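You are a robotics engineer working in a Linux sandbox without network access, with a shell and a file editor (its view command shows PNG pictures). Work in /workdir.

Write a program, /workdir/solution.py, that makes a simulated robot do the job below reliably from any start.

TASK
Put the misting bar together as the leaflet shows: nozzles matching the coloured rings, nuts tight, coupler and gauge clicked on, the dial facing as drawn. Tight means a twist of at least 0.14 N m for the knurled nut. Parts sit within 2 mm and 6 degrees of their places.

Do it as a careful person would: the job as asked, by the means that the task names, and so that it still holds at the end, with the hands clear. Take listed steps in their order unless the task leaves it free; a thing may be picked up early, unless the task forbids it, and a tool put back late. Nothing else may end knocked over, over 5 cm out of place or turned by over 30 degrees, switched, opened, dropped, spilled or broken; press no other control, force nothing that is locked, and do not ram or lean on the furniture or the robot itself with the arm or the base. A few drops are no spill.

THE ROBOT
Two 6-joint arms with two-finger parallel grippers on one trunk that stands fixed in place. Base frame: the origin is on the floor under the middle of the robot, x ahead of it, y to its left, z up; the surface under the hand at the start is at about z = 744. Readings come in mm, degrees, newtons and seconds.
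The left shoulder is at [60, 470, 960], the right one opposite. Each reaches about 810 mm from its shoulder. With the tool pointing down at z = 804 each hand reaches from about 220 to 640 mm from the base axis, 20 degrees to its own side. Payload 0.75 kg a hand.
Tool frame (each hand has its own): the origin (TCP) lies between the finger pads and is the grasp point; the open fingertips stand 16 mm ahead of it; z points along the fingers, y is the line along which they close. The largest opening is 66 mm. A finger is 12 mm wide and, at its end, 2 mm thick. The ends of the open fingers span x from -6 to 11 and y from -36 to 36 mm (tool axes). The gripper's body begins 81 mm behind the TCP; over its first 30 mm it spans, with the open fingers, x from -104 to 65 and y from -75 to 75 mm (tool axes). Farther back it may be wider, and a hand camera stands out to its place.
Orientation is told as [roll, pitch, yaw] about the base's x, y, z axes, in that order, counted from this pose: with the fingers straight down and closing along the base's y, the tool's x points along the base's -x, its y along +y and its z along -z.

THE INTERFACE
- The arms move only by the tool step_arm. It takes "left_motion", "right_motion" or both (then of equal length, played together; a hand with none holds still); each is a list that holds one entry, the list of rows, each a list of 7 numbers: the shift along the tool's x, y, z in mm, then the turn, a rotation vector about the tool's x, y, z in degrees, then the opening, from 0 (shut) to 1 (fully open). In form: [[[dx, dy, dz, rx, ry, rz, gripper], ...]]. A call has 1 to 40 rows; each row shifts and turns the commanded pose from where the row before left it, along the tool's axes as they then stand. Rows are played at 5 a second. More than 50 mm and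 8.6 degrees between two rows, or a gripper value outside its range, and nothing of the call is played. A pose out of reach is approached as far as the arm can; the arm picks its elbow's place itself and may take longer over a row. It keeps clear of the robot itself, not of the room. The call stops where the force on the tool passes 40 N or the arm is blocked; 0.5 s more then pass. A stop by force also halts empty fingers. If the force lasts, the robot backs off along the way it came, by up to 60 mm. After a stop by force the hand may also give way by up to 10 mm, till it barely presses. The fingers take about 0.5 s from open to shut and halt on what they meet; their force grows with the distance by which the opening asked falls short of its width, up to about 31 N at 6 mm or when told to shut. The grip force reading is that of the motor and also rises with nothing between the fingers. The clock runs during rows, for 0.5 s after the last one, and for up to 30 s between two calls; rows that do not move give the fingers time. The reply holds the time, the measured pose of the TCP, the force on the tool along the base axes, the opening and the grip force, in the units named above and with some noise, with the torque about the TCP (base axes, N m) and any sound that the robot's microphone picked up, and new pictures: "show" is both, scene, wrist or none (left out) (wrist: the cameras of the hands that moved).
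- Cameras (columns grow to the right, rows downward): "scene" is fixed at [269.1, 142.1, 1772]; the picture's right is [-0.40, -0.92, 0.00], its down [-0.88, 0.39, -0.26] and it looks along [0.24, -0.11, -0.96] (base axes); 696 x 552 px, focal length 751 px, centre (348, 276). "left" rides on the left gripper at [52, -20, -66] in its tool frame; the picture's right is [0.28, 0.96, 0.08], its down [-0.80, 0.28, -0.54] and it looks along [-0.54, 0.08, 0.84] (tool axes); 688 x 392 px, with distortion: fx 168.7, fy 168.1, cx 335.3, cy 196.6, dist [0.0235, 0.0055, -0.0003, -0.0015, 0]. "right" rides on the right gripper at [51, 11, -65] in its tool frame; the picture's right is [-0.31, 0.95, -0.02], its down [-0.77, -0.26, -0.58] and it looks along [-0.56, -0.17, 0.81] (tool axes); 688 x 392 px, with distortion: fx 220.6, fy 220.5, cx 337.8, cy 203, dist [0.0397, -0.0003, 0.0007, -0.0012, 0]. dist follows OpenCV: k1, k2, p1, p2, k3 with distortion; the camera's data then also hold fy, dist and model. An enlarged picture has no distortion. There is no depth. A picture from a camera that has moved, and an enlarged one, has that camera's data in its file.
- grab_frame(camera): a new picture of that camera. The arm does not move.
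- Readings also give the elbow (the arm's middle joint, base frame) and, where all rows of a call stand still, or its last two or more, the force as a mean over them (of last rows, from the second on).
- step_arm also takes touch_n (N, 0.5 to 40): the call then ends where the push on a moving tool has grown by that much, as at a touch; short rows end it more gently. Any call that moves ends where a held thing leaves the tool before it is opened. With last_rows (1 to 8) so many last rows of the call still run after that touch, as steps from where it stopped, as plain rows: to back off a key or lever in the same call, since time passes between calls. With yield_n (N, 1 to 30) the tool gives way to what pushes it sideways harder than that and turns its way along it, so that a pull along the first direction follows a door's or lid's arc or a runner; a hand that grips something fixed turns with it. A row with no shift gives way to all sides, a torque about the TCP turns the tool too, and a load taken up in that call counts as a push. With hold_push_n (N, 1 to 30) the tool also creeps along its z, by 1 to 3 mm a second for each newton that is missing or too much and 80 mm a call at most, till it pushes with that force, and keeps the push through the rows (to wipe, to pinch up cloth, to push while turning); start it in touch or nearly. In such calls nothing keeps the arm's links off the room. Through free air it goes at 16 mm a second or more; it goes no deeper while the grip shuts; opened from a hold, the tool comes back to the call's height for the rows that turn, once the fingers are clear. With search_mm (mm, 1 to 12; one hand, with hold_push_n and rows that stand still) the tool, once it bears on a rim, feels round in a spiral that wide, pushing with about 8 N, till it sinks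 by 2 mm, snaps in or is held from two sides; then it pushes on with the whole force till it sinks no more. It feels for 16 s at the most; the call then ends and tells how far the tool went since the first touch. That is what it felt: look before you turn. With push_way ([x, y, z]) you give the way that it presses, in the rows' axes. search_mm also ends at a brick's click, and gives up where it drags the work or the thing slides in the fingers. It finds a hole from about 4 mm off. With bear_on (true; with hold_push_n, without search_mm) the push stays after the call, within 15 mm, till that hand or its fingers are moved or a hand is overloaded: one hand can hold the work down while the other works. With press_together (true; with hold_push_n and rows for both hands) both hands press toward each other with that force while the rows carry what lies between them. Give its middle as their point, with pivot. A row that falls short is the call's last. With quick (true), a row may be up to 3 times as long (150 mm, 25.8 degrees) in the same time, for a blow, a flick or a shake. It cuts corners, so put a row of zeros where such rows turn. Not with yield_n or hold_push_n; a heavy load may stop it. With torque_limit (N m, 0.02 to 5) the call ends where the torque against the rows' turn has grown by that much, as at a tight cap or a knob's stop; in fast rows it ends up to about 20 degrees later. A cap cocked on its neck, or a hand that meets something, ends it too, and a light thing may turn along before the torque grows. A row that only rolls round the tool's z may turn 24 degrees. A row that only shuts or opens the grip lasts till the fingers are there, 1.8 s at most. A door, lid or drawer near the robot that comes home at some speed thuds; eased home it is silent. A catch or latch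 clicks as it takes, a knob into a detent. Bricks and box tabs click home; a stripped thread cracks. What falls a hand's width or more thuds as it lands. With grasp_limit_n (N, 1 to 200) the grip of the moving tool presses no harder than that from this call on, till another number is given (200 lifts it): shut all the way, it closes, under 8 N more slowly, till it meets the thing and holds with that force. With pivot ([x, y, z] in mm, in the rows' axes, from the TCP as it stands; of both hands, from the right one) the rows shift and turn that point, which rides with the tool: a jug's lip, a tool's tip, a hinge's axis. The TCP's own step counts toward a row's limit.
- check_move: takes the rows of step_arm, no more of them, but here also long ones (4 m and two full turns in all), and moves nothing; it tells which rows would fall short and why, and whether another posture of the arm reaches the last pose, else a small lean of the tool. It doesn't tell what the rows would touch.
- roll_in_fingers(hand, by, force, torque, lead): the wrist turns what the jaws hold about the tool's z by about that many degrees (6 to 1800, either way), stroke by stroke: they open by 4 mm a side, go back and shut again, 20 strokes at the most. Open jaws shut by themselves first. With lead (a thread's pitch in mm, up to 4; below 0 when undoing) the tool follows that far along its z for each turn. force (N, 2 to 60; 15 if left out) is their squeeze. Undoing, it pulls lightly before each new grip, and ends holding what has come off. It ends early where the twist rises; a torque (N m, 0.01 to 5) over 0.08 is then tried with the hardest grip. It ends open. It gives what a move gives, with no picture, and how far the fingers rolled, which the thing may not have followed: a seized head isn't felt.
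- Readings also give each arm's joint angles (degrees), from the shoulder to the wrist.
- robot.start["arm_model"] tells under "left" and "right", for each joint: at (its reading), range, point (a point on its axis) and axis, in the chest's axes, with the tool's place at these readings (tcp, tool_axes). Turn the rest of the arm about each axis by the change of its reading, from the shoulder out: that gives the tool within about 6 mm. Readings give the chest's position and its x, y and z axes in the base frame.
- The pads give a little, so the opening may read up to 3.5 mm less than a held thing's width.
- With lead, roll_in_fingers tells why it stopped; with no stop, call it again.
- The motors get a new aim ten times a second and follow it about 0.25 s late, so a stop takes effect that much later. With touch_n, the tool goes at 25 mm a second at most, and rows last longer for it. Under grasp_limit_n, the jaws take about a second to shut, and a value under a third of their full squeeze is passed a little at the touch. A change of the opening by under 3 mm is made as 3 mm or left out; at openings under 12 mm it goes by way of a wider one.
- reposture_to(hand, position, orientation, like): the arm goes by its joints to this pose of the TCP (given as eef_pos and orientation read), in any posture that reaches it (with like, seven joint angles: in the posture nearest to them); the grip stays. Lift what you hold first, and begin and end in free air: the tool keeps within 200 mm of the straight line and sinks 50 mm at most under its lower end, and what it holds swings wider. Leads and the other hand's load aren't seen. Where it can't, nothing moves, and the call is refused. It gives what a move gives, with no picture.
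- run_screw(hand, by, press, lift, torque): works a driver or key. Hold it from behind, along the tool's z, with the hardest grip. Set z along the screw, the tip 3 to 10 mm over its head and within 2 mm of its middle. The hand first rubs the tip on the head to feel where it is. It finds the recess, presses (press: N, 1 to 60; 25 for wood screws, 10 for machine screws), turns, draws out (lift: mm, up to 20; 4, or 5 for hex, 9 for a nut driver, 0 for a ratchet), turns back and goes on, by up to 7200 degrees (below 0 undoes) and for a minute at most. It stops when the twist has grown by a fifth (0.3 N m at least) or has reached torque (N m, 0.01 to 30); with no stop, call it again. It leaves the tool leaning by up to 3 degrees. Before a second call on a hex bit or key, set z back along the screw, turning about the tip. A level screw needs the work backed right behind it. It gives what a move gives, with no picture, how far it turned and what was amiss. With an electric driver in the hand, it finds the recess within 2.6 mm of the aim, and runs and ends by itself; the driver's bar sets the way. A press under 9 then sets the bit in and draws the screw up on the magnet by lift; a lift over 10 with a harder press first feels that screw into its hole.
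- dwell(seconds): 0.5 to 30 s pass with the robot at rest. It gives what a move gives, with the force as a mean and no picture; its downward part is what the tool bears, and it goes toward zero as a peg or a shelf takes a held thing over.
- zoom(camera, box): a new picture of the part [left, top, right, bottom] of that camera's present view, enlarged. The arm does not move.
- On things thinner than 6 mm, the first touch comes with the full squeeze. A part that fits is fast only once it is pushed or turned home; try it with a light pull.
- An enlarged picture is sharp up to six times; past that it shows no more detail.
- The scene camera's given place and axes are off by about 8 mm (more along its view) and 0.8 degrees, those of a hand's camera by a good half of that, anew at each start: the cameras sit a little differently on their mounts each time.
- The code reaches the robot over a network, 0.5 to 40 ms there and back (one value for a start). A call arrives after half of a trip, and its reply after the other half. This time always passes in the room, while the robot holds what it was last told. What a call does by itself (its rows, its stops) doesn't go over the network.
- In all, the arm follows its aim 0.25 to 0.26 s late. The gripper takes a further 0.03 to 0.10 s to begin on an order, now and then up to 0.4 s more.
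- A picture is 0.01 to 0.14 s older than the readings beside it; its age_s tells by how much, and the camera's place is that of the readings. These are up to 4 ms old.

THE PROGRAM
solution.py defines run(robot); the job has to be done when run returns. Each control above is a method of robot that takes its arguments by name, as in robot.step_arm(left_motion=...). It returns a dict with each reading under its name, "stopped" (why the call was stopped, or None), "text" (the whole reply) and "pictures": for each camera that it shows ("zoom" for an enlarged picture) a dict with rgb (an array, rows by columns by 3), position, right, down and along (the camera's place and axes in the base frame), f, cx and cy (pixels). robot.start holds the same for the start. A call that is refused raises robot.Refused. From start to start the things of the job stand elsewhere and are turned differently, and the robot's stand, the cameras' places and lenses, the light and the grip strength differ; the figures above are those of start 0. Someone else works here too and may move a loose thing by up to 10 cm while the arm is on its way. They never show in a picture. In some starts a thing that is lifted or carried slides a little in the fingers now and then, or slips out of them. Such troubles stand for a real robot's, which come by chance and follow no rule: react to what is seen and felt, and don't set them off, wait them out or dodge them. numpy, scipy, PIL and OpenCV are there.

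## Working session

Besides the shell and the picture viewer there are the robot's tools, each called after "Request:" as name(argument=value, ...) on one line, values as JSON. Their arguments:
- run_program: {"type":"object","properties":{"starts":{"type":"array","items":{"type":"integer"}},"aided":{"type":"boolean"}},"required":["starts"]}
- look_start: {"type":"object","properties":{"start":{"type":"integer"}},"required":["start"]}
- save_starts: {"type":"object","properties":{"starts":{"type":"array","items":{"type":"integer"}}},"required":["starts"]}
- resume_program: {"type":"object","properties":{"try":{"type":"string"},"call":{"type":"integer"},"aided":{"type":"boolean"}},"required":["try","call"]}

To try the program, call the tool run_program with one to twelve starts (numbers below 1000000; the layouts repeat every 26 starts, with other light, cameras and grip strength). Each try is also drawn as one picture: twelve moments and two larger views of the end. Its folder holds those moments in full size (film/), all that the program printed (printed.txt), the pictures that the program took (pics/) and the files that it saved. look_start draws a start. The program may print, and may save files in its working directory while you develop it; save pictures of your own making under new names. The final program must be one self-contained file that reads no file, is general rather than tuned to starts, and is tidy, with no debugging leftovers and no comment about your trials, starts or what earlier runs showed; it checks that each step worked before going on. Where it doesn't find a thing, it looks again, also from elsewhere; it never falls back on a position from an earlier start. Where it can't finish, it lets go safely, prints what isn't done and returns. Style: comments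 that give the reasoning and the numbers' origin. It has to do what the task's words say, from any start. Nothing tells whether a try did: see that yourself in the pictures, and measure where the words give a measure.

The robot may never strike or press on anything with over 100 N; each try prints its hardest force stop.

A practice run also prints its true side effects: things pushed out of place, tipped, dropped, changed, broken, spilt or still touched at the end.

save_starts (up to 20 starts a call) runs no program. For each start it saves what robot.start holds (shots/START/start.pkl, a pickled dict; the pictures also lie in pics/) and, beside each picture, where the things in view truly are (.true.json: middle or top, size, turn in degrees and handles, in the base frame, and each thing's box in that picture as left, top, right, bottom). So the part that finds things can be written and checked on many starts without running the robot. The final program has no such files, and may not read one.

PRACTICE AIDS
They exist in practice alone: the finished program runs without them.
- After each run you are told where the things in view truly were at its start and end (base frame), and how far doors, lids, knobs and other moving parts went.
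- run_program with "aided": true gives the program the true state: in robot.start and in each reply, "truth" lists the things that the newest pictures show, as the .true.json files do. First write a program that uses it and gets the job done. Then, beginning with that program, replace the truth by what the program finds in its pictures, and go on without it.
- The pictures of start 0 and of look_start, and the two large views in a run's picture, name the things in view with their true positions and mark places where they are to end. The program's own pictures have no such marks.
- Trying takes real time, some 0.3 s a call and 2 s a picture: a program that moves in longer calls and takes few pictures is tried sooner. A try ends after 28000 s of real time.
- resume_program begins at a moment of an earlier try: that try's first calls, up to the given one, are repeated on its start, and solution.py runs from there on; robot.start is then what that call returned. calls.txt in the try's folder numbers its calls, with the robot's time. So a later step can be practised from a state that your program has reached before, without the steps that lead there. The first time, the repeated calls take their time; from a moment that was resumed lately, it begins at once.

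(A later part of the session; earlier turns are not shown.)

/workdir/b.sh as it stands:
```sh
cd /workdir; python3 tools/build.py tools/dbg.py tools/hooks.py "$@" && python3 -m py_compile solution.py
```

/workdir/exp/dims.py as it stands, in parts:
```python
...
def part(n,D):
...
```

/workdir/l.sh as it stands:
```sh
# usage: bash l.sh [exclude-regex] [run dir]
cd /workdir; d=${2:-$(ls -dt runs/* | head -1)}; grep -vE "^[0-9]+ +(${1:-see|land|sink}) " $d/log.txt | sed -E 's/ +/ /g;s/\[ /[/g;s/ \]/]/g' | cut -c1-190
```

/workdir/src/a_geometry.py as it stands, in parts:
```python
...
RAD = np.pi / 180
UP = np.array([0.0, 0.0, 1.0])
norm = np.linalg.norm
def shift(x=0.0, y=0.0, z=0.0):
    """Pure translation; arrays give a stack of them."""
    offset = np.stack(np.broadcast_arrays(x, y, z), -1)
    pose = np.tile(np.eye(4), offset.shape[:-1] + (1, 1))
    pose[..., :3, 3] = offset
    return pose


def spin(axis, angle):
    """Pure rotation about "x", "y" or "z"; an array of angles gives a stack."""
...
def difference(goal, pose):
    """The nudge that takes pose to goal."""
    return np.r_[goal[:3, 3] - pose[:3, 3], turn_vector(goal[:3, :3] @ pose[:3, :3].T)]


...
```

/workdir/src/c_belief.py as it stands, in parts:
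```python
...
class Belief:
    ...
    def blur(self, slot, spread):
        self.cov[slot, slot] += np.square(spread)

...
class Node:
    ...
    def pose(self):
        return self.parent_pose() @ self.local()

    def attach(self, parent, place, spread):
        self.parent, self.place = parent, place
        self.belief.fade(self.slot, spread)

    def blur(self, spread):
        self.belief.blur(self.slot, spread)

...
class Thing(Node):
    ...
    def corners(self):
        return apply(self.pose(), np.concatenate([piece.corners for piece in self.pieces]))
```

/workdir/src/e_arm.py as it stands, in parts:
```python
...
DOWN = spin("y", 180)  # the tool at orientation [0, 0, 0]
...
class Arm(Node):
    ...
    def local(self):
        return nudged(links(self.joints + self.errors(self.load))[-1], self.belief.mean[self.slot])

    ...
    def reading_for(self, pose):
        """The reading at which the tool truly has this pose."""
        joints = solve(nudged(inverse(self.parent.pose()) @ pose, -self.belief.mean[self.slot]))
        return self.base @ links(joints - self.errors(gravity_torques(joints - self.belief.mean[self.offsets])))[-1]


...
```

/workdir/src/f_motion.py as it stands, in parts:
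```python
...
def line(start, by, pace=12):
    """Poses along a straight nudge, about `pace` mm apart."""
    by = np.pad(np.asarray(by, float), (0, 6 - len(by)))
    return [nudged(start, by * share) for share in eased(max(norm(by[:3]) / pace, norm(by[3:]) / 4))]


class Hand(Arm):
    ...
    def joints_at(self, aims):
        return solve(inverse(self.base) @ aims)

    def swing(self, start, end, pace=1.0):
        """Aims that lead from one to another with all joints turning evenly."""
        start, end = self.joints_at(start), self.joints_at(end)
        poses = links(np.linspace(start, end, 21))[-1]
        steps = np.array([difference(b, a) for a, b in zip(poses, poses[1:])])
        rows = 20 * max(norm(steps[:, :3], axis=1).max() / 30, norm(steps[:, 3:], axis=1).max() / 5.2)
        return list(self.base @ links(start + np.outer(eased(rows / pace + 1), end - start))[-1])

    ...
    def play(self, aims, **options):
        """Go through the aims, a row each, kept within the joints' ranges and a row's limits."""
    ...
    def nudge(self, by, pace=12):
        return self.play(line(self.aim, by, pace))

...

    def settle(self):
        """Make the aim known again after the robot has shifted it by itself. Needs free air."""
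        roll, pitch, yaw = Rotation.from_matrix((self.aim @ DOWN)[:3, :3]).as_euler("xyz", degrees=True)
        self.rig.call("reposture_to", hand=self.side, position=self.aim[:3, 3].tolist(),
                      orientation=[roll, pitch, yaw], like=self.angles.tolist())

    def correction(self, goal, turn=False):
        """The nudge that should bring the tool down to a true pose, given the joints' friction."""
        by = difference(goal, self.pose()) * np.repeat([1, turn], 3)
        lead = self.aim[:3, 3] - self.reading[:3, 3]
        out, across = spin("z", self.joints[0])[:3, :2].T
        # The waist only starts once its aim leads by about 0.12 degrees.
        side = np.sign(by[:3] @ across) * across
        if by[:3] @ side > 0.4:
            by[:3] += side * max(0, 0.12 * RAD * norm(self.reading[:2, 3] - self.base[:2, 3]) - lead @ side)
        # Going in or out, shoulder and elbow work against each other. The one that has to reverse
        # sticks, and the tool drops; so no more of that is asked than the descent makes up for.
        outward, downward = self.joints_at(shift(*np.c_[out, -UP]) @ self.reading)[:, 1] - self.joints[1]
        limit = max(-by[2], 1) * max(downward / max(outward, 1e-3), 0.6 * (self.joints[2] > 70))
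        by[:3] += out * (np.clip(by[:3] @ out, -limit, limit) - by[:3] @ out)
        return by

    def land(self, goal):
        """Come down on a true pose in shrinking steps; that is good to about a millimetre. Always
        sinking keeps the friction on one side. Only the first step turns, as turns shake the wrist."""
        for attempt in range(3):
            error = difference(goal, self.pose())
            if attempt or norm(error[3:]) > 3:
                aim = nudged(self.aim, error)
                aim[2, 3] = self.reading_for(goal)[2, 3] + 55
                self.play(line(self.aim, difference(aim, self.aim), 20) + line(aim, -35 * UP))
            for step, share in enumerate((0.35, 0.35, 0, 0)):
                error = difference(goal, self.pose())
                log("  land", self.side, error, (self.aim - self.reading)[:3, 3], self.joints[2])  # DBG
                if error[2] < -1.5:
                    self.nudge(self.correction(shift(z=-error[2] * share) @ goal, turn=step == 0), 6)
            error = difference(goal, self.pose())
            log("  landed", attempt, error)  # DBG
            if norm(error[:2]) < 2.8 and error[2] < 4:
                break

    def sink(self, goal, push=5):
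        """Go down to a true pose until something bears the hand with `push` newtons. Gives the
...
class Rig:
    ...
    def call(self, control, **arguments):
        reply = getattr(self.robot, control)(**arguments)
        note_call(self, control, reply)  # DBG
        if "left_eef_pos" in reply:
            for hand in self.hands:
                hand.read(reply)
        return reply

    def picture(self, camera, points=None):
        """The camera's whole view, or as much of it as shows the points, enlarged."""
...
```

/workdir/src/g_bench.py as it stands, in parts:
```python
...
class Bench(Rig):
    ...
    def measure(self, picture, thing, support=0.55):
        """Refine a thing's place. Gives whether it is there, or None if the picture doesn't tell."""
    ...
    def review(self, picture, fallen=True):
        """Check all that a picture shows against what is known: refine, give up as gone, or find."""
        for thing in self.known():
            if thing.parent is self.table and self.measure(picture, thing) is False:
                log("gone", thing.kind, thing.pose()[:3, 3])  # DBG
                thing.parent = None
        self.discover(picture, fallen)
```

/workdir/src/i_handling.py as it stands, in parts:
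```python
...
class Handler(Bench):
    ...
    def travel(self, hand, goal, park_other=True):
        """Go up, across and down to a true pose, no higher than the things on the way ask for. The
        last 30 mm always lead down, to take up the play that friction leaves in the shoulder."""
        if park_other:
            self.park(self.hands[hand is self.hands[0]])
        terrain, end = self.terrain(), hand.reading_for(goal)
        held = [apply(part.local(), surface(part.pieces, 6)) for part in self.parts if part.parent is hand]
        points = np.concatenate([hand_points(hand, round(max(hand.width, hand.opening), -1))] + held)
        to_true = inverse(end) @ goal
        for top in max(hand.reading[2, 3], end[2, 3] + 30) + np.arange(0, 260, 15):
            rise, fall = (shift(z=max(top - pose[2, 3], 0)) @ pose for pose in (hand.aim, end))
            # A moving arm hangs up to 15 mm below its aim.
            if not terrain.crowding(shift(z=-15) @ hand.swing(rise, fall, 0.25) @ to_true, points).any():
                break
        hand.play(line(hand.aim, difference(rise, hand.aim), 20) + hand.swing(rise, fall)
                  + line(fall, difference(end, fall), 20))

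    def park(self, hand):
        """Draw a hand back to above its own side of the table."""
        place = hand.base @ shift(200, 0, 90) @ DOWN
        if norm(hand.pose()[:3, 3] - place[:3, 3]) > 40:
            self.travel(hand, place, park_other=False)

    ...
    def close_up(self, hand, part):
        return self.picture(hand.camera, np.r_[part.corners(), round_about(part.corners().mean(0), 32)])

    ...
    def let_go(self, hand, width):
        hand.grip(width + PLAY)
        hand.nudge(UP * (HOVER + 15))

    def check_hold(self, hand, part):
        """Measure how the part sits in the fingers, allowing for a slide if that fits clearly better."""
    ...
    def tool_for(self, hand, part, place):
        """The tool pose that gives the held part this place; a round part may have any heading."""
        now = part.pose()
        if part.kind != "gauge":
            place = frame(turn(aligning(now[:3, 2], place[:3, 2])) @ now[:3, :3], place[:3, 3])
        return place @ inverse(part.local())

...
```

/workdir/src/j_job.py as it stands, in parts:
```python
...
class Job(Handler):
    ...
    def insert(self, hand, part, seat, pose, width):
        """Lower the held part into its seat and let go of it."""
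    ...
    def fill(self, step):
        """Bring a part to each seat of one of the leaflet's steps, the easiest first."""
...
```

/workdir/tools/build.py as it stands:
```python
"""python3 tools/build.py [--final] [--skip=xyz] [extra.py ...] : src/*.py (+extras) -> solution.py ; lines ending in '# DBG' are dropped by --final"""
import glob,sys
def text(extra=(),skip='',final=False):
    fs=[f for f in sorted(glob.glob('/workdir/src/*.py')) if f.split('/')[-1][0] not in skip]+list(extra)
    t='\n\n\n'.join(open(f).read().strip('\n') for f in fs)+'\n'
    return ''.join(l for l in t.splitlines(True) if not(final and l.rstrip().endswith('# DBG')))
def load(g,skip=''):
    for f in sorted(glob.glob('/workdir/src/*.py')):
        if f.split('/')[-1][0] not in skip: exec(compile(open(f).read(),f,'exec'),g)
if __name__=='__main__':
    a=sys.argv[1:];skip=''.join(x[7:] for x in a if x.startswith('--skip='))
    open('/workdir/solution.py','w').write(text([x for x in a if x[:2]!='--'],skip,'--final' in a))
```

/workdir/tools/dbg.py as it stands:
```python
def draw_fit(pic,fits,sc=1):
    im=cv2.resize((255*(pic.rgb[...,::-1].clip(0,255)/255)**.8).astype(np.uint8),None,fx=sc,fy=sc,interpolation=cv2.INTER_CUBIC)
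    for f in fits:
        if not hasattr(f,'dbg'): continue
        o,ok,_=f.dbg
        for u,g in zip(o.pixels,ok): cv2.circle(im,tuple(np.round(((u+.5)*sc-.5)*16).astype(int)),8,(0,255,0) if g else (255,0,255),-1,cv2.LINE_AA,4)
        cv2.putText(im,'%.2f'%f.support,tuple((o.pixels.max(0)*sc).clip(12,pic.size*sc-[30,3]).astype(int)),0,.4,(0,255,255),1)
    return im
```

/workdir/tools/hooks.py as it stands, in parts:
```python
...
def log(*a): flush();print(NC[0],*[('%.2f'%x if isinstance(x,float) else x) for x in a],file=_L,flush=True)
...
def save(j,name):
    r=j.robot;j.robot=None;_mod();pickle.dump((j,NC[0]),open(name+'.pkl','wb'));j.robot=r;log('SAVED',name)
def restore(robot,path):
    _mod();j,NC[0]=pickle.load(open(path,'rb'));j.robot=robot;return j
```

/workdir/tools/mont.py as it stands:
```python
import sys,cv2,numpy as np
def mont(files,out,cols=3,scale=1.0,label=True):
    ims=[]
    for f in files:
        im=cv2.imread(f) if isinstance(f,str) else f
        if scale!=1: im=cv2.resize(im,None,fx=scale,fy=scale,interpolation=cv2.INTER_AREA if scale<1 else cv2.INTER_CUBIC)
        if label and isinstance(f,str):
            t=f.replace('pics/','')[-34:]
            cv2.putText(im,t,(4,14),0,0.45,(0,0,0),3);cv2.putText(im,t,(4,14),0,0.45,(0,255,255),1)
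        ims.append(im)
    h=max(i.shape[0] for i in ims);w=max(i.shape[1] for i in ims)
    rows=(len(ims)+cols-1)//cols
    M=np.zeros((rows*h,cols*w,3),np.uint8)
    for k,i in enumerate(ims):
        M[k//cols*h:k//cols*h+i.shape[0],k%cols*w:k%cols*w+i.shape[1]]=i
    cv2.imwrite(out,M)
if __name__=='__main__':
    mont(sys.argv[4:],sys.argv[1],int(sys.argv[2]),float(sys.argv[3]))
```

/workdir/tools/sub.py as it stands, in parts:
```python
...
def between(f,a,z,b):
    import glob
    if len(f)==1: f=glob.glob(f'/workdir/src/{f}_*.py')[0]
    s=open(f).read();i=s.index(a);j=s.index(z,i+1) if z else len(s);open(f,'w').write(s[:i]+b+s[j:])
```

Request:
resume_program(try="025_start1", call=394)

```text
start 1: the program ran to its end; ended at 1538 s after 481 calls; force stops 0; side effects: none; picture: runs/028_start1/film.png
truly, at the start (base frame, mm): misting bar middle [521.0, 30.0, 779.0], turned -91.0 degrees; strainer middle [319.0, 237.0, 765.0], turned 176.0 degrees; red nozzle middle [607.0, 95.0, 756.0], turned 19.0 degrees; strainer middle [409.0, -73.0, 765.0], turned 21.0 degrees; yellow nozzle middle [297.0, 113.0, 756.0], turned -135.0 degrees; strainer middle [621.0, 193.0, 765.0], turned -19.0 degrees; green nozzle middle [412.0, -332.0, 756.0], turned 21.0 degrees; strainer middle [589.0, -112.0, 765.0], turned 92.0 degrees; green nozzle middle [397.0, 3.0, 756.0], turned 47.0 degrees; strainer middle [516.0, 334.0, 765.0], turned 86.0 degrees; yellow nozzle middle [374.0, -148.0, 756.0], turned 151.0 degrees; knurled nut middle [574.0, 346.0, 757.0], turned 176.0 degrees; knurled nut middle [608.0, -149.0, 757.0], turned 157.0 degrees; knurled nut middle [330.0, -141.0, 757.0], turned 108.0 degrees; knurled nut middle [629.0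, -193.0, 757.0], turned 33.0 degrees; knurled nut middle [337.0, 17.0, 757.0], turned -113.0 degrees
truly, at the end (base frame, mm): misting bar middle [514.0, 28.0, 779.0], turned -100.0 degrees; red nozzle middle [535.0, 145.0, 829.0], turned 1.0 degrees; yellow nozzle middle [524.0, 87.0, 829.0], turned -166.0 degrees; green nozzle middle [503.0, -32.0, 829.0], turned -39.0 degrees; green nozzle middle [514.0, 27.0, 829.0], turned -10.0 degrees; yellow nozzle middle [493.0, -91.0, 829.0], turned 37.0 degrees; knurled nut middle [525.0, 87.0, 815.0], turned 130.0 degrees; knurled nut middle [503.0, -31.0, 815.0], turned 165.0 degrees; knurled nut middle [514.0, 28.0, 815.0], turned 91.0 degrees; knurled nut middle [492.0, -90.0, 815.0], turned 32.0 degrees; knurled nut middle [536.0, 146.0, 815.0], turned 147.0 degrees; hose coupler middle [393.0, -286.0, 760.0], turned -97.0 degrees; pressure gauge middle [542.0, -232.0, 759.0], turned -58.0 degrees; leaflet middle [769.0, 10.0, 879.0], turned -89.0 degrees; strainer holder middle [384.0, 181.0, 757.0], turned -91.0 degrees
```

```bash
cd /workdir && bash l.sh 'see|land|landed' | tail -n +6 | head -90; bash l.sh | grep landed | awk '{printf "%s %s %s %s| ", $3,$4,$5,$6}'
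```

```text
396 bar [514.3 32.9] -91.54 nut 62.14 after 0
408 bar [514. 32.7] -91.30 nut 60.49 after 310
419 bar [514. 32.7] -91.30 nut 58.95 after 620
430 bar [513.4 33.1] -91.16 nut 57.34 after 930
435 TEXT step_arm stopped in row 19 (left hand): the torque grew by the amount asked; the commanded pose is now the measured one
435 blocked stopped in row 19 (left hand): the torque grew by the amount asked; the commanded pose is now the measured one 143.95
438 -0.26 0.28/0.28 0.31/0.31 0.41/0.40 30.80
443 bar [513. 33.5] -91.02 nut 63.37 after 0
453 bar [512.1 34.8] -91.10 nut 62.76 after 95
461 bar [511.7 33.8] -91.67 nut 62.18 after 195
478 bar [511. 33.8] -91.53 nut 61.57 after 295
490 bar [509.2 34.4] -90.80 nut 60.84 after 395
501 bar [507.2 36.4] -90.32 nut 60.29 after 495
512 bar [506.3 38.1] -90.17 nut 59.79 after 595
525 bar [505.6 38.5] -90.44 nut 59.08 after 705
535 bar [505.1 40.1] -90.36 nut 58.56 after 815
544 bar [505.2 39.2] -91.19 nut 57.85 after 925
557 bar [504.6 40.] -91.93 nut 57.40 after 1025
564 TEXT step_arm stopped in row 10 (left hand): the torque grew by the amount asked; the commanded pose is now the measured one
564 blocked stopped in row 10 (left hand): the torque grew by the amount asked; the commanded pose is now the measured one 46.40
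571 -0.24 0.21/0.11 0.24/0.09 0.24/0.10 0.36/0.20 0.26/0.11 0.15/0.02 0.44/0.21 30.20
576 bar [504.4 37.8] -92.56 nut 62.87 after 0
586 bar [502.8 39.1] -92.46 nut 62.01 after 165
598 bar [502.5 39.1] -92.21 nut 61.03 after 325
611 bar [502.7 39.] -92.17 nut 60.11 after 495
623 bar [502.5 38.] -91.78 nut 59.05 after 665
635 bar [502. 37.5] -91.39 nut 57.95 after 835
650 bar [502.1 38.6] -91.43 nut 57.07 after 995
654 TEXT step_arm stopped in row 16 (left hand): the torque grew by the amount asked; the commanded pose is now the measured one
654 blocked stopped in row 16 (left hand): the torque grew by the amount asked; the commanded pose is now the measured one 74.66
661 -0.17 0.20/0.18 0.24/0.22 0.31/0.29 0.25/0.22 0.27/0.27 0.28/0.25 0.44/0.42 30.20
667 bar [501.8 37.] -91.85 nut 63.58 after 0
677 bar [500.5 37.2] -92.55 nut 63.02 after 95
685 bar [502.8 37.6] -92.77 nut 62.54 after 195
698 bar [502.4 36.4] -92.96 nut 61.97 after 300
709 bar [501.8 36.4] -93.01 nut 61.30 after 410
717 bar [503.9 35.4] -93.33 nut 60.72 after 515
729 bar [504.2 36.1] -94.01 nut 60.03 after 620
742 bar [503. 35.] -94.41 nut 59.55 after 720
753 bar [501.8 34.6] -93.42 nut 58.82 after 820
764 bar [499.5 34.2] -94.04 nut 58.38 after 920
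772 bar [500.9 34.5] -94.37 nut 57.81 after 1025
780 TEXT step_arm stopped in row 11 (right hand): the torque grew by the amount asked; the commanded pose is now the measured one
780 blocked stopped in row 11 (right hand): the torque grew by the amount asked; the commanded pose is now the measured one 51.26
783 -0.27 0.26/0.08 0.30/0.15 0.55/0.38 30.20
788 bar [500.9 34.1] -94.75 nut 63.28 after 0
798 bar [500.1 33.5] -94.99 nut 62.44 after 165
810 bar [501. 34.1] -94.78 nut 61.34 after 340
822 bar [501.4 34.5] -94.65 nut 60.00 after 525
833 bar [501.1 34.4] -94.78 nut 59.34 after 695
845 bar [502.1 34.8] -94.55 nut 58.06 after 860
857 bar [501.9 34.3] -94.61 nut 57.30 after 1030
866 TEXT step_arm stopped in row 10 (right hand): the torque grew by the amount asked; the commanded pose is now the measured one
866 blocked stopped in row 10 (right hand): the torque grew by the amount asked; the commanded pose is now the measured one 44.07
872 -0.15 0.16/0.14 0.26/0.22 0.26/0.27 0.32/0.32 0.31/0.35 0.49/0.47 30.20
875 SAVED tight
0 [0.2 1.6 -1.| 0 [1. -0.3 0.5| 0 [0. -0.1 0.6| 0 [0.1 -0.3 0.3| 0 [-0.4 0.5 0.6| 0 [1.7 -1.3 -0.3| 0 [4.4 -4.2 6.7| 1 [-2.2 1.9 -0.5| 2 [0.5 -0.9 -0.3| 0 [3. -2.6 3.1| 1 [0.3 0.4 0.6| 0 [-0.6 -0.1 -1.8| 0 [-0.5 0.1 -0.6| 0 [1.6 -2.9 3.7| 1 [-1.2 1.3 1.| 0 [0.8 -0.3 0.4| 0 [1.8 -1.2 -1.3| 0 [4.4 -5.3 6.2| 1 [-2.3 2.8 1.3| 2 [2.4 -2.7 -1.3| 0 [3.5 -4. 7.1| 1 [-1.2 2.5 0.9| 0 [0.5 0.2 0.8| 0 [2.2 -1.8 2.1| 1 [-0.7 1.6 -0.7| 0 [4.4 -3.2 3.8| 1 [-1.3 1.7 2.3| 0 [4.4 -3.1 4.4| 1 [-0.4 1.6 0.6| 0 [4.4 -3.7 2.2| 1 [-1.1 1.1 0.4| 0 [4. -3.1 5.6| 1 [-2.1 2. -0.2| 2 [1.9 -0.6 -1.1| 0 [3.7 -3. 3.6| 1 [-1.1 2.1 -0.4| 0 [-0.6 -0.5 -0.2| 0 [-0. 2.8 -0.2| 0 [1.8 2.6 -0.7| 1 [0.5 0.7 1.7| 0 [-1.4 -0.9 -5.1| 0 [0.6 2. -0.7| 0 [2.4 2.8 -1.3| 1 [0.1 0.9 -1.3| 0 [1.8 3.4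 2.4| 1 [-1.1 -0.3 0.7| 0 [-1.4 -0.8 -2.1| 0 [-0.9 -2. 0.8| 0 [-0.1 2. 0.| 0 [2.4 3.1 0.3| 1 [-1.4 0.1 -0.7| 0 [0.7 1.3 -0.2| 0 [3.1 3.6 2.3| 1 [-1.6 -1.5 1.8| 0 [4.8 3.9 3.7| 1 [-1.2 -1.4 -0.2| 0 [0.9 1.3 -1.8| 0 [3.4 2.5 2.9| 1 [-1.1 -1.2 -0.2| 0 [2.8 2.6 -1.3| 1 [-0.1 0.5 1.9| 0 [3.6 3.3 3.5| 1 [-2.8 -2.4 -1.1| 2 [2.4 1.8 0.3| 
```

```bash
cd /workdir
bash l.sh see | grep -E ' land' | awk '$1>=461 && $1<=484 || $1>=544 && $1<=562 || $1>=833 && $1<=840'
```

```text
461 land left [1.8 -4.3 -14. -1.5 -1.5 -0.7] [2.3 -3.2 21.9] 47.99
462 land left [4.4 -4.2 6.7 -0.9 -0.8 -0.1] [4.4 -6.1 33.5] 52.19
462 land left [4.4 -4.2 6.7 -0.9 -0.8 -0.1] [4.4 -6.1 33.5] 52.19
462 land left [4.4 -4.2 6.7 -0.9 -0.8 -0.1] [4.4 -6.1 33.5] 52.19
462 landed 0 [4.4 -4.2 6.7 -0.9 -0.8 -0.1]
463 land left [-1.7 4.7 -6.4 1.3 1.2 0.4] [2.8 -1.4 13.4] 51.18
464 land left [-0.9 2.8 -6.1 0.5 0.5 -0.1] [4.3 -1.3 9.6] 50.09
465 land left [-1.9 2.6 -4.2 0.4 0.5 -0.2] [3.5 -0. 7.5] 49.76
466 land left [-2.2 1.9 -0.5 0.4 0.6 0.1] [2.7 0.2 6.9] 50.39
466 landed 1 [-2.2 1.9 -0.5 0.4 0.6 0.1]
467 land left [1.2 -2.8 -3.1 -0.3 -0.7 0.2] [3.9 -2.6 16.9] 50.99
468 land left [1.7 -1.9 -2.9 -0.4 -0.2 -0.3] [2.1 -4.3 15.1] 51.09
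469 land left [1.2 -1.5 -3.8 -0.3 -0.1 -0.4] [1.9 -4.3 12.4] 50.90
470 land left [1. -1.1 -2.5 -0.2 0.1 -0.5] [2.4 -4.7 9.9] 50.98
471 landed 2 [0.5 -0.9 -0.3 -0.2 0.1 -0.5]
478 land left [1.5 -2.8 -17.4 -1.6 -1.3 -0.] [2.1 -2.7 18.6] 47.84
479 land left [3. -2.6 3.1 -0.4 -0.7 -0.1] [3.9 -5.4 27.8] 51.81
479 land left [3. -2.6 3.1 -0.4 -0.7 -0.1] [3.9 -5.4 27.8] 51.81
479 land left [3. -2.6 3.1 -0.4 -0.7 -0.1] [3.9 -5.4 27.8] 51.81
479 landed 0 [3. -2.6 3.1 -0.4 -0.7 -0.1]
480 land left [-1.8 1.9 -5.9 0.8 0.9 0.1] [2.1 -3.6 14.] 51.34
481 land left [-1.8 0.9 -7.3 0.4 0.8 -0.2] [1.4 -4. 8.7] 50.92
482 land left [-0.5 1.1 -3.6 0.4 0.8 0.] [1.3 -3.4 7.7] 51.64
483 land left [0.3 0.4 0.6 0.3 0.7 0.1] [1.8 -3.1 8.3] 52.23
483 landed 1 [0.3 0.4 0.6 0.3 0.7 0.1]
544 land left [2.5 -5.2 -14.7 -1.5 -1.7 -1.] [2.3 -4.2 21.4] 45.81
545 land left [4.4 -5.3 6.2 -1.1 -0.7 0.1] [4.2 -6.9 32.7] 50.46
545 land left [4.4 -5.3 6.2 -1.1 -0.7 0.1] [4.2 -6.9 32.7] 50.46
545 land left [4.4 -5.3 6.2 -1.1 -0.7 0.1] [4.2 -6.9 32.7] 50.46
545 landed 0 [4.4 -5.3 6.2 -1.1 -0.7 0.1]
546 land left [-2.2 4.3 -4.4 1.5 1.3 0.3] [2.1 -2.6 15.3] 49.72
547 land left [-2.2 2.6 -7.3 0.3 0.5 -0.3] [3.5 -2. 9.8] 46.98
548 land left [-3. 3.6 -6.2 0.5 0.6 -0.1] [2.1 -0.2 6.2] 46.78
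549 land left [-2.3 2.8 1.3 0.4 0.5 -0.2] [2. 0.1 7.5] 47.58
549 landed 1 [-2.3 2.8 1.3 0.4 0.5 -0.2]
550 land left [2.4 -2.7 -1.3 -0.7 -0.7 0.] [4.3 -2.7 18.8] 48.67
550 land left [2.4 -2.7 -1.3 -0.7 -0.7 0.] [4.3 -2.7 18.8] 48.67
550 land left [2.4 -2.7 -1.3 -0.7 -0.7 0.] [4.3 -2.7 18.8] 48.67
550 land left [2.4 -2.7 -1.3 -0.7 -0.7 0.] [4.3 -2.7 18.8] 48.67
550 landed 2 [2.4 -2.7 -1.3 -0.7 -0.7 0.]
557 land left [2.9 -3.7 -12.3 -1.5 -1.5 -0.8] [3.4 -4.5 23.1] 46.98
558 land left [3.5 -4. 7.1 -0.9 -0.9 0.1] [5.2 -6.3 34.6] 50.61
558 land left [3.5 -4. 7.1 -0.9 -0.9 0.1] [5.2 -6.3 34.6] 50.61
558 land left [3.5 -4. 7.1 -0.9 -0.9 0.1] [5.2 -6.3 34.6] 50.61
558 landed 0 [3.5 -4. 7.1 -0.9 -0.9 0.1]
559 land left [-4.1 4.7 -10.4 1.8 1.7 0.1] [1.2 -1.6 9.4] 49.97
560 land left [-2. 2.8 -3.8 0. -0.1 -0.4] [1.9 -2.3 9.5] 47.00
561 land left [-2.1 3.2 -3.5 0.2 0. -0.3] [1.5 -1.4 7.3] 47.26
562 land left [-1.2 2.5 0.9 0.1 -0.1 -0.1] [2.3 -1.3 8.2] 48.06
562 landed 1 [-1.2 2.5 0.9 0.1 -0.1 -0.1]
833 land right [4.3 3. -12.7 1.5 -1.6 0.] [4.8 3.2 23.] 46.55
834 land right [3.4 2.5 2.9 0.8 -0.6 0.3] [6. 2.8 30.2] 49.69
834 land right [3.4 2.5 2.9 0.8 -0.6 0.3] [6. 2.8 30.2] 49.69
834 land right [3.4 2.5 2.9 0.8 -0.6 0.3] [6. 2.8 30.2] 49.69
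834 landed 0 [3.4 2.5 2.9 0.8 -0.6 0.3]
835 land right [-4.1 -2.3 -7.8 -1.2 1.4 -0.1] [2. 0.4 12.2] 49.35
836 land right [-1.4 -1.2 -6.2 -0.3 0.1 -0.2] [1.6 3.3 8.8] 48.07
837 land right [-2.1 -2. -6.2 -0.5 0.4 -0.2] [0.2 2. 4.8] 48.03
838 land right [-1.1 -1.2 -0.2 -0.4 0.4 -0.2] [0.4 1.9 4.6] 49.23
838 landed 1 [-1.1 -1.2 -0.2 -0.4 0.4 -0.2]
```

```bash
cd /workdir
python3 - <<'EOF'
import sys;sys.path.insert(0,'tools');from sub import *
between('f','    def settle(','    def correction(','''    def settle(self):
        """Make the aim known again after the robot has shifted it by itself: a move by the joints,
        however short, leaves the aim at the measured pose."""
        orientation = Rotation.from_matrix((self.reading @ DOWN)[:3, :3]).as_euler("xyz", degrees=True)
        self.rig.call("reposture_to", hand=self.side, position=self.reading[:3, 3].tolist(),
                      orientation=orientation.tolist(), like=self.angles.tolist())
        self.aim = self.reading.copy()

    def backlash(self, pose):
        """So far the aim has to come down before a hand that has risen to this pose follows it."""
        return 8 + 3.4 * RAD * norm(pose[:2, 3] - self.base[:2, 3])

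''')
sub('f','''                aim[2, 3] = self.reading_for(goal)[2, 3] + 55
                self.play(line(self.aim, difference(aim, self.aim), 20) + line(aim, -35 * UP))''','''                aim[2, 3] = self.reading_for(goal)[2, 3] + 25 + self.backlash(goal)
                self.play(line(self.aim, difference(aim, self.aim), 20) + line(aim, -self.backlash(goal) * UP))''')
sub('i',"end[2, 3] + 30)","end[2, 3] + hand.backlash(end))")
sub('i','''The
        last 30 mm always lead down, to take up the play that friction leaves in the shoulder."""''','''The
        last stretch always leads down, to take up the backlash."""''')
EOF
cat > exp/x6.py <<'EOF'
def run(robot):
    j=restore(robot,'/workdir/runs/028_start1/tight.pkl')
    for h in j.hands: h.settle()
    def stop(hand,part,seat,pose,width):
        j.todo=hand,part,seat,pose,width;save(j,'held');raise Unfinished
    j.insert=None;del j.insert
    Job.insert=lambda self,*a:stop(*a)
    try: j.fill('coupler')
    except Unfinished as e: log('unf',e)
EOF
bash b.sh exp/x6.py
```

```text
(no output)
```

Request:
resume_program(try="028_start1", call=875)

```text
start 1: the program ran to its end; ended at 1601 s after 31 calls; force stops 0; side effects: mb coupler is still touched; picture: runs/029_start1/film.png
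truly, at the start (base frame, mm): misting bar middle [521.0, 30.0, 779.0], turned -91.0 degrees; strainer middle [319.0, 237.0, 765.0], turned 176.0 degrees; red nozzle middle [607.0, 95.0, 756.0], turned 19.0 degrees; strainer middle [409.0, -73.0, 765.0], turned 21.0 degrees; yellow nozzle middle [297.0, 113.0, 756.0], turned -135.0 degrees; strainer middle [621.0, 193.0, 765.0], turned -19.0 degrees; green nozzle middle [412.0, -332.0, 756.0], turned 21.0 degrees; strainer middle [589.0, -112.0, 765.0], turned 92.0 degrees; green nozzle middle [397.0, 3.0, 756.0], turned 47.0 degrees; strainer middle [516.0, 334.0, 765.0], turned 86.0 degrees; yellow nozzle middle [374.0, -148.0, 756.0], turned 151.0 degrees; knurled nut middle [574.0, 346.0, 757.0], turned 176.0 degrees; knurled nut middle [608.0, -149.0, 757.0], turned 157.0 degrees; knurled nut middle [330.0, -141.0, 757.0], turned 108.0 degrees; knurled nut middle [629.0, -193.0, 757.0], turned 33.0 degrees; knurled nut middle [337.0, 17.0, 757.0], turned -113.0 degrees
truly, at the end (base frame, mm): misting bar middle [514.0, 28.0, 779.0], turned -100.0 degrees; red nozzle middle [535.0, 145.0, 829.0], turned 1.0 degrees; yellow nozzle middle [524.0, 87.0, 829.0], turned -166.0 degrees; green nozzle middle [503.0, -32.0, 829.0], turned -39.0 degrees; green nozzle middle [514.0, 27.0, 829.0], turned -10.0 degrees; yellow nozzle middle [493.0, -91.0, 829.0], turned 37.0 degrees; knurled nut middle [525.0, 87.0, 815.0], turned 130.0 degrees; knurled nut middle [503.0, -31.0, 815.0], turned 165.0 degrees; knurled nut middle [514.0, 28.0, 815.0], turned 91.0 degrees; knurled nut middle [492.0, -90.0, 815.0], turned 32.0 degrees; knurled nut middle [536.0, 146.0, 815.0], turned 147.0 degrees; hose coupler middle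 [312.0, -7.0, 795.0], turned -78.0 degrees; pressure gauge middle [542.0, -232.0, 759.0], turned -58.0 degrees; strainer holder middle [384.0, 181.0, 757.0], turned -91.0 degrees; leaflet middle [769.0, 10.0, 879.0], turned -89.0 degrees
```

```bash
cd /workdir && bash l.sh 'land' | head -60
```

```text
877 LEG coupler [392.5 -258.8] right cost 7.4 to [310. -10. 745.7] lean [39.6 50.]
879 see right gau0.98/151 cou0.88/154
882 landed 0 [-0.4 0.3 -0.6 0.3 -0.9 0.2]
883 took coupler 24.40 25.60
887 see right bar0.26/639
887 gone bar [501.9 34.3 745.7]
887 see right rac0.87/164
888 hold coupler 0.74 [-0.5 -0.1 0.5 -0.2 1.4 0.5] 0.72 [-0.7 -0.1 0.7 -0.2 1.3 0.5]
888 see right cou0.74/163
891 landed 0 [0.1 0.6 0. 0.2 0.7 0.5]
892 sink [0.1 -0.5 1.1 -0.3 -0.5 -0.6] [2.8 4.5 2.7] [-3.8 -3.7 3.2]
893 sink [-0.1 -0.8 -0.5 -0.3 -0.6 -0.7] [3. 5.2 2.2] [-3.4 -4.8 4.]
896 see right rac0.83/157 cou0.97/161
897 see scene +bar0.91/1097 bar0.94/1149
897 LEG coupler [310.2 -10.9] left cost 0.4 to -188 lean [5. 5.]
901 see left bar0.91/390 lea1.00/166 rac0.86/233 cou0.93/144
904 landed 0 [1.2 -1.9 0.9 -0.4 -0.3 -0.1]
905 took coupler 24.40 25.60
906 SAVED held
906 unf 
```

```bash
cd /workdir && cat > exp/x7.py <<'EOF'
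def press(j,hand,part,seat,pose,width):
    entry=16
    j.travel(hand, shift(z=entry + 25) @ pose)
    j.bar.blur((0.5, 0.5, 0, 0, 0, 0.2))
    j.review(j.picture(hand.camera))
    j.measure(j.check_hold(hand, part), j.bar)
    goal = j.tool_for(hand, part, j.bar.pose() @ seat.place)
    hand.land(shift(z=entry + 6) @ goal)
    log('left',hand.sink(goal))
    j.goal=goal;j.todo=hand,part,seat,pose,width;save(j,'on'+seat.kind)
    for f in (6,10,14,18,22,26,30):
        try: r=hand.play([hand.aim]*6,hold_push_n=f,push_way=(-hand.pose()[2,:3]).tolist())
        except Blocked as e: log('blocked');break
        log(f,difference(hand.pose(),goal),hand.force.round(0),hand.width)
        j.picture(hand.camera);j.picture(j.scene,j.bar.corners())
        if 'click' in r['text']: break
    j.let_go(hand,width);hand.settle()
    part.attach(j.bar, seat.place, (0.6, 0.6, 5, 1.5, 1.5, 3));seat.part=part
    j.bar.blur((3,3,0,0,0,1));j.review(j.picture(hand.camera))
    log("seated", j.measure(j.close_up(hand, part), part), difference(part.local(), seat.place))
def run(robot):
    j=restore(robot,'/workdir/runs/029_start1/held.pkl')
    Job.insert=press
    press(j,*j.todo)
    j.fill('gauge')
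    for h in j.hands: j.park(h)
EOF
bash b.sh exp/x7.py
```

```text
(no output)
```

Request:
resume_program(try="029_start1", call=906)

```text
start 1: the program crashed; ended at 1655 s after 46 calls; force stops 0; side effects: none; picture: runs/030_start1/film.png
truly, at the start (base frame, mm): misting bar middle [521.0, 30.0, 779.0], turned -91.0 degrees; strainer middle [319.0, 237.0, 765.0], turned 176.0 degrees; red nozzle middle [607.0, 95.0, 756.0], turned 19.0 degrees; strainer middle [409.0, -73.0, 765.0], turned 21.0 degrees; yellow nozzle middle [297.0, 113.0, 756.0], turned -135.0 degrees; strainer middle [621.0, 193.0, 765.0], turned -19.0 degrees; green nozzle middle [412.0, -332.0, 756.0], turned 21.0 degrees; strainer middle [589.0, -112.0, 765.0], turned 92.0 degrees; green nozzle middle [397.0, 3.0, 756.0], turned 47.0 degrees; strainer middle [516.0, 334.0, 765.0], turned 86.0 degrees; yellow nozzle middle [374.0, -148.0, 756.0], turned 151.0 degrees; knurled nut middle [574.0, 346.0, 757.0], turned 176.0 degrees; knurled nut middle [608.0, -149.0, 757.0], turned 157.0 degrees; knurled nut middle [330.0, -141.0, 757.0], turned 108.0 degrees; knurled nut middle [629.0, -193.0, 757.0], turned 33.0 degrees; knurled nut middle [337.0, 17.0, 757.0], turned -113.0 degrees
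truly, at the end (base frame, mm): misting bar middle [510.0, 28.0, 779.0], turned -99.0 degrees; red nozzle middle [529.0, 145.0, 829.0], turned 2.0 degrees; yellow nozzle middle [520.0, 86.0, 829.0], turned -165.0 degrees; green nozzle middle [501.0, -32.0, 829.0], turned -38.0 degrees; green nozzle middle [510.0, 27.0, 829.0], turned -9.0 degrees; yellow nozzle middle [491.0, -91.0, 829.0], turned 39.0 degrees; knurled nut middle [520.0, 87.0, 815.0], turned 131.0 degrees; knurled nut middle [501.0, -32.0, 815.0], turned 166.0 degrees; knurled nut middle [510.0, 28.0, 815.0], turned 92.0 degrees; knurled nut middle [491.0, -91.0, 815.0], turned 33.0 degrees; knurled nut middle [530.0, 146.0, 815.0], turned 148.0 degrees; hose coupler middle [541.0, 213.0, 816.0], turned -154.0 degrees; pressure gauge middle [518.0, -312.0, 759.0], turned 122.0 degrees; leaflet middle [769.0, 10.0, 879.0], turned -89.0 degrees; strainer holder middle [384.0, 181.0, 757.0], turned -91.0 degrees
Traceback (most recent call last):
  File "solution.py", line 1488, in run
    j.fill('gauge')
    ~~~~~~^^^^^^^^^
  File "solution.py", line 1424, in fill
    self.set_down(hand, part, stop.poses[number, grasp], stop.place, width)
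    ~~~~~~~~~~~~~^^^^^^^^^^^^^^^^^^^^^^^^^^^^^^^^^^^^^^^^^^^^^^^^^^^^^^^^^^
  File "solution.py", line 1306, in set_down
    self.travel(hand, shift(z=HOVER) @ pose)
    ~~~~~~~~~~~^^^^^^^^^^^^^^^^^^^^^^^^^^^^^
  File "solution.py", line 1205, in travel
    hand.play(line(hand.aim, difference(rise, hand.aim), 20) + hand.swing(rise, fall)
    ~~~~~~~~~^^^^^^^^^^^^^^^^^^^^^^^^^^^^^^^^^^^^^^^^^^^^^^^^^^^^^^^^^^^^^^^^^^^^^^^^
  File "solution.py", line 735, in play
    raise Blocked(reply["stopped"] or "a pose was out of reach")
<run_path>.Blocked: stopped in row 6 (right hand): the held thing left the tool; the commanded pose is now the measured one
```

```bash
cd /workdir && bash l.sh 'land|see' | head -70
```

```text
909 hold coupler 0.67 [-0.3 0.1 1. -0.4 -1.4 0.1] 0.69 [-0.3 0.1 1.2 -0.4 -1.3 0.1]
911 landed 0 [1.2 -1.7 -0. -0. -0.5 0.1]
912 sink [-1.3 0.3 16.8 0. 0.5 -0.1] [3.7 -3.5 7.4] [-5.7 3.3 1.]
913 sink [-0.8 -0.1 13. 0.1 0.5 -0.1] [4. -3.3 6.8] [-8.6 4.6 1.5]
914 sink [0.4 0.2 7.4 0.2 0.5 -0.1] [3.9 -2.3 7.9] [-8.9 4.9 1.]
915 sink [1.6 -0.3 4.8 0.2 0.4 -0.] [2.4 -2. 5.9] [-1.8 1.4 2.]
916 sink [2.5 -0.2 2.3 -0. -0.1 0.] [0.5 -2.2 4.] [1.6 0.2 2.2]
917 sink [2.6 -0.2 1.6 -0. -0.2 0.] [-0.5 -2.4 1.4] [2.1 0. 7.7]
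917 left 1.56
917 SAVED oncoupler
918 6 [2.7 -0.2 1.4 -0.1 -0.2 0.] [2. 1. 9.] 24.40
921 10 [2.9 -0.3 1.1 -0.1 -0.3 0.] [2. 1. 14.] 24.40
924 14 [3. -0.4 1. -0.2 -0.3 0.] [1. 2. 16.] 24.40
927 TEXT step_arm heard: snap
927 18 [3. -1. -0.7 -0.4 -0.4 0.] [-3. 3. 15.] 24.10
930 22 [3.4 -1.1 -1. -0.4 -0.6 -0.1] [-13. 8. 22.] 24.10
933 26 [4. -1. -1.2 -0.4 -0.7 -0.2] [-11. 7. 28.] 24.10
936 30 [6.8 -2.8 -1.7 -0.8 -1.6 -0.5] [-14. 9. 29.] 24.10
943 seated True [-0.2 0.1 0.7 0.3 -0.4 -0.4]
943 LEG gauge [567.7 -209.8] right cost 12.1 to [310. -10. 745.8] lean [45.4 52.8]
949 landed 0 [0.2 0.4 0.6 0.4 -0.5 0.1]
950 took gauge 37.20 38.80
952 TEXT step_arm stopped in row 6 (right hand): the held thing left the tool; the commanded pose is now the measured one
```

```bash
cd /workdir
d=runs/030_start1; ls $d/d09[4-5]* $d/film | tr '\n' ' '; bash l.sh xx | awk '$1>=943' | cut -c1-120; rm -f v/a.png; python3 tools/mont.py v/a.png 2 0.8 $d/d0943.jpg $(ls $d/d094[5-9].jpg | tail -1) $(ls $d/film/* | tail -2)
```

```text
runs/030_start1/d0942.jpg runs/030_start1/d0943.jpg runs/030_start1/d0946.jpg  runs/030_start1/film: 00_1537s.png 01_1537s.png 02_1537s.png 03_1618s.png 04_1618s.png 05_1618s.png 06_1618s.png 07_1618s.png 08_1618s.png 09_1655s.png 10_1655s.png 11_1655s.png 943 see left cou0.84/122
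943 seated True [-0.2 0.1 0.7 0.3 -0.4 -0.4]
943 LEG gauge [567.7 -209.8] right cost 12.1 to [310. -10. 745.8] lean [45.4 52.8]
946 see right bar0.90/370 lea0.97/221 rac0.82/169 gau0.96/187
946 land right [1.9 0.5 -36. -0.2 -0.2 -0.1] [1.6 0.1 -0.9] 110.84
947 land right [1.4 2. -9. 0.1 -0.5 0.2] [3.8 1.8 2.6] 110.18
948 land right [0.5 0.2 -3.6 0.3 -0.5 0.1] [4.3 2.5 2.2] 109.69
949 land right [0.2 0.4 0.6 0.4 -0.5 0.1] [4.7 2.8 2.8] 109.50
949 landed 0 [0.2 0.4 0.6 0.4 -0.5 0.1]
950 took gauge 37.20 38.80
952 TEXT step_arm stopped in row 6 (right hand): the held thing left the tool; the commanded pose is now the measured on
```

View /workdir/v/a.png

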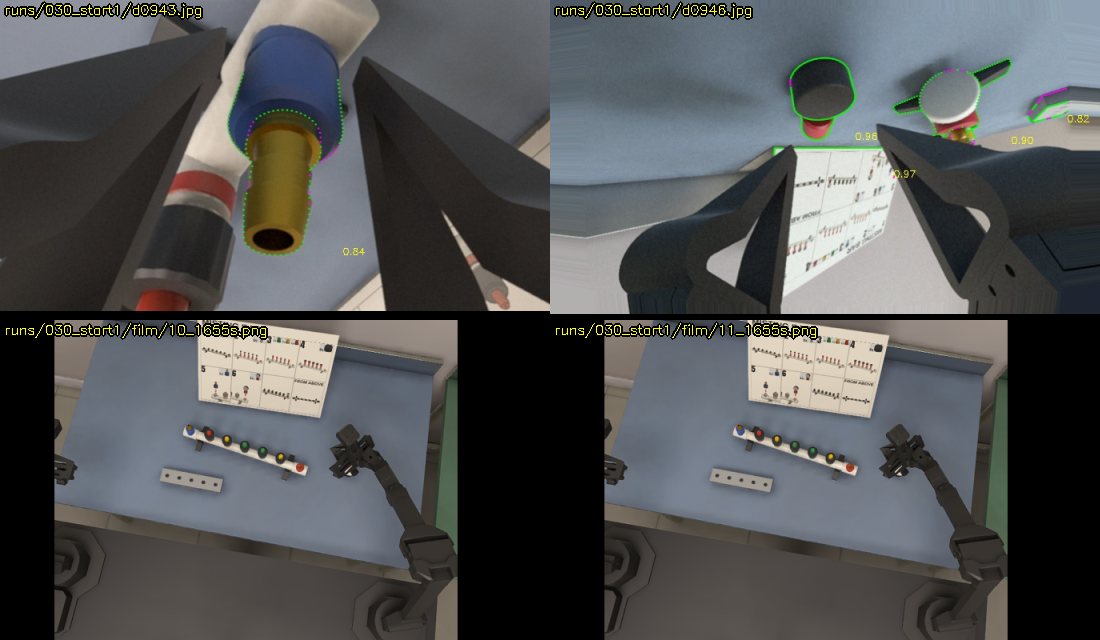

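```bash
cd /workdir && cat > exp/x8.py <<'EOF'
def run(robot):
    np.set_printoptions(precision=2)
    j=restore(robot,'/workdir/runs/030_start1/oncoupler.pkl');h=j.hands[1]
    j.call('dwell',seconds=.5);h.aim=h.reading.copy();h.opening=0
    def pic(n): cv2.imwrite(n+'.jpg',j.picture(h.camera).rgb[...,::-1])
    pic('a')
    try:
        for n in 'bcd': h.nudge(UP*35);pic(n);log(n,h.width)
    except Blocked as e: pic('e')
    h=j.hands[0];h.aim=h.reading.copy()
    G=h.base@spin('z',-20)@shift(500,0,-60)@DOWN
    def cyc(t):
        h.play(h.swing(h.aim,shift(z=60)@G));a=h.joints_at(h.aim)-h.joints;h.nudge(-60*UP);log(t,'up',a,'down',h.joints_at(h.aim)-h.joints,difference(h.aim,h.reading))
    h.nudge(UP*60);cyc('raw')
    p=h.reading.copy();h.settle();log('moved',difference(h.reading,p));cyc('settle low')
    h.nudge(UP*60);p=h.reading.copy();h.settle();log('moved',difference(h.reading,p));cyc('settle high')
    h.nudge(UP*60);p=h.reading.copy();h.settle();log('moved',difference(h.reading,p));h.play([h.aim]*3);log('moved',difference(h.reading,p));cyc('settle high')
EOF
bash b.sh exp/x8.py
```

```text
(no output)
```

Request:
resume_program(try="030_start1", call=950)

```text
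start 1: the program ran to its end; ended at 1678 s after 23 calls; force stops 0; side effects: mb gauge is still touched; picture: runs/031_start1/film.png
truly, at the start (base frame, mm): misting bar middle [521.0, 30.0, 779.0], turned -91.0 degrees; strainer middle [319.0, 237.0, 765.0], turned 176.0 degrees; red nozzle middle [607.0, 95.0, 756.0], turned 19.0 degrees; strainer middle [409.0, -73.0, 765.0], turned 21.0 degrees; yellow nozzle middle [297.0, 113.0, 756.0], turned -135.0 degrees; strainer middle [621.0, 193.0, 765.0], turned -19.0 degrees; green nozzle middle [412.0, -332.0, 756.0], turned 21.0 degrees; strainer middle [589.0, -112.0, 765.0], turned 92.0 degrees; green nozzle middle [397.0, 3.0, 756.0], turned 47.0 degrees; strainer middle [516.0, 334.0, 765.0], turned 86.0 degrees; yellow nozzle middle [374.0, -148.0, 756.0], turned 151.0 degrees; knurled nut middle [574.0, 346.0, 757.0], turned 176.0 degrees; knurled nut middle [608.0, -149.0, 757.0], turned 157.0 degrees; knurled nut middle [330.0, -141.0, 757.0], turned 108.0 degrees; knurled nut middle [629.0, -193.0, 757.0], turned 33.0 degrees; knurled nut middle [337.0, 17.0, 757.0], turned -113.0 degrees
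truly, at the end (base frame, mm): misting bar middle [510.0, 28.0, 779.0], turned -99.0 degrees; red nozzle middle [529.0, 145.0, 829.0], turned 2.0 degrees; yellow nozzle middle [520.0, 86.0, 829.0], turned -165.0 degrees; green nozzle middle [501.0, -32.0, 829.0], turned -38.0 degrees; green nozzle middle [510.0, 27.0, 829.0], turned -9.0 degrees; yellow nozzle middle [491.0, -91.0, 829.0], turned 39.0 degrees; knurled nut middle [520.0, 87.0, 815.0], turned 131.0 degrees; knurled nut middle [501.0, -32.0, 815.0], turned 166.0 degrees; knurled nut middle [510.0, 28.0, 815.0], turned 92.0 degrees; knurled nut middle [491.0, -91.0, 815.0], turned 33.0 degrees; knurled nut middle [530.0, 146.0, 815.0], turned 148.0 degrees; hose coupler middle [541.0, 213.0, 816.0], turned -154.0 degrees; pressure gauge middle [536.0, -230.0, 844.0], turned -57.0 degrees; strainer holder middle [384.0, 181.0, 757.0], turned -91.0 degrees; leaflet middle [769.0, 10.0, 879.0], turned -89.0 degrees
[ WARN:0@106.126] global loadsave.cpp:1063 imwrite_ Unsupported depth image for selected encoder is fallbacked to CV_8U.
```

```bash
cd /workdir && bash l.sh 'land|see' | head -30; d=$(ls -dt runs/* | head -1); rm -f v/a.png; python3 tools/mont.py v/a.png 2 0.6 $d/[a-e].jpg
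```

```text
921 b 37.20
923 c 37.20
925 d 37.20
928 raw up [-0.07 0.86 -1.11 -0.3 0.35 0.16] down [-0.07 0.63 0.5 -0.31 -0.13 0.11] [-3. -0.69 -8.05 0.06 1.04 -0.1]
929 moved [-0.2 0. -2.6 0.07 0.19 -0.]
931 settle low up [0.06 -2.03 -0.68 -0.3 0.02 0.09] down [0.03 -0.24 0.4 -0.21 -0.56 0.08] [0.08 -0.48 0.08 -0.32 -0.31 0.]
933 moved [-0.4 0. -2.3 0.01 0.32 0.01]
935 settle high up [0. -2.49 -0.69 -0.09 0.18 0.11] down [0.04 -0.12 0.28 -0.1 -0.47 0.06] [0.33 -0.14 -0.43 -0.2 -0.25 0.]
937 moved [0.1 0. -2.5 0.1 0.28 0.]
938 moved [0.1 0. -2.8 0.1 0.28 0.]
940 settle high up [0.02 -2.47 -0.39 0.1 -0.14 0.11] down [-0.02 -0.11 -0.08 0.1 -0.12 0.06] [0.91 -0.11 1.31 -0.01 -0.32 -0.1]
```

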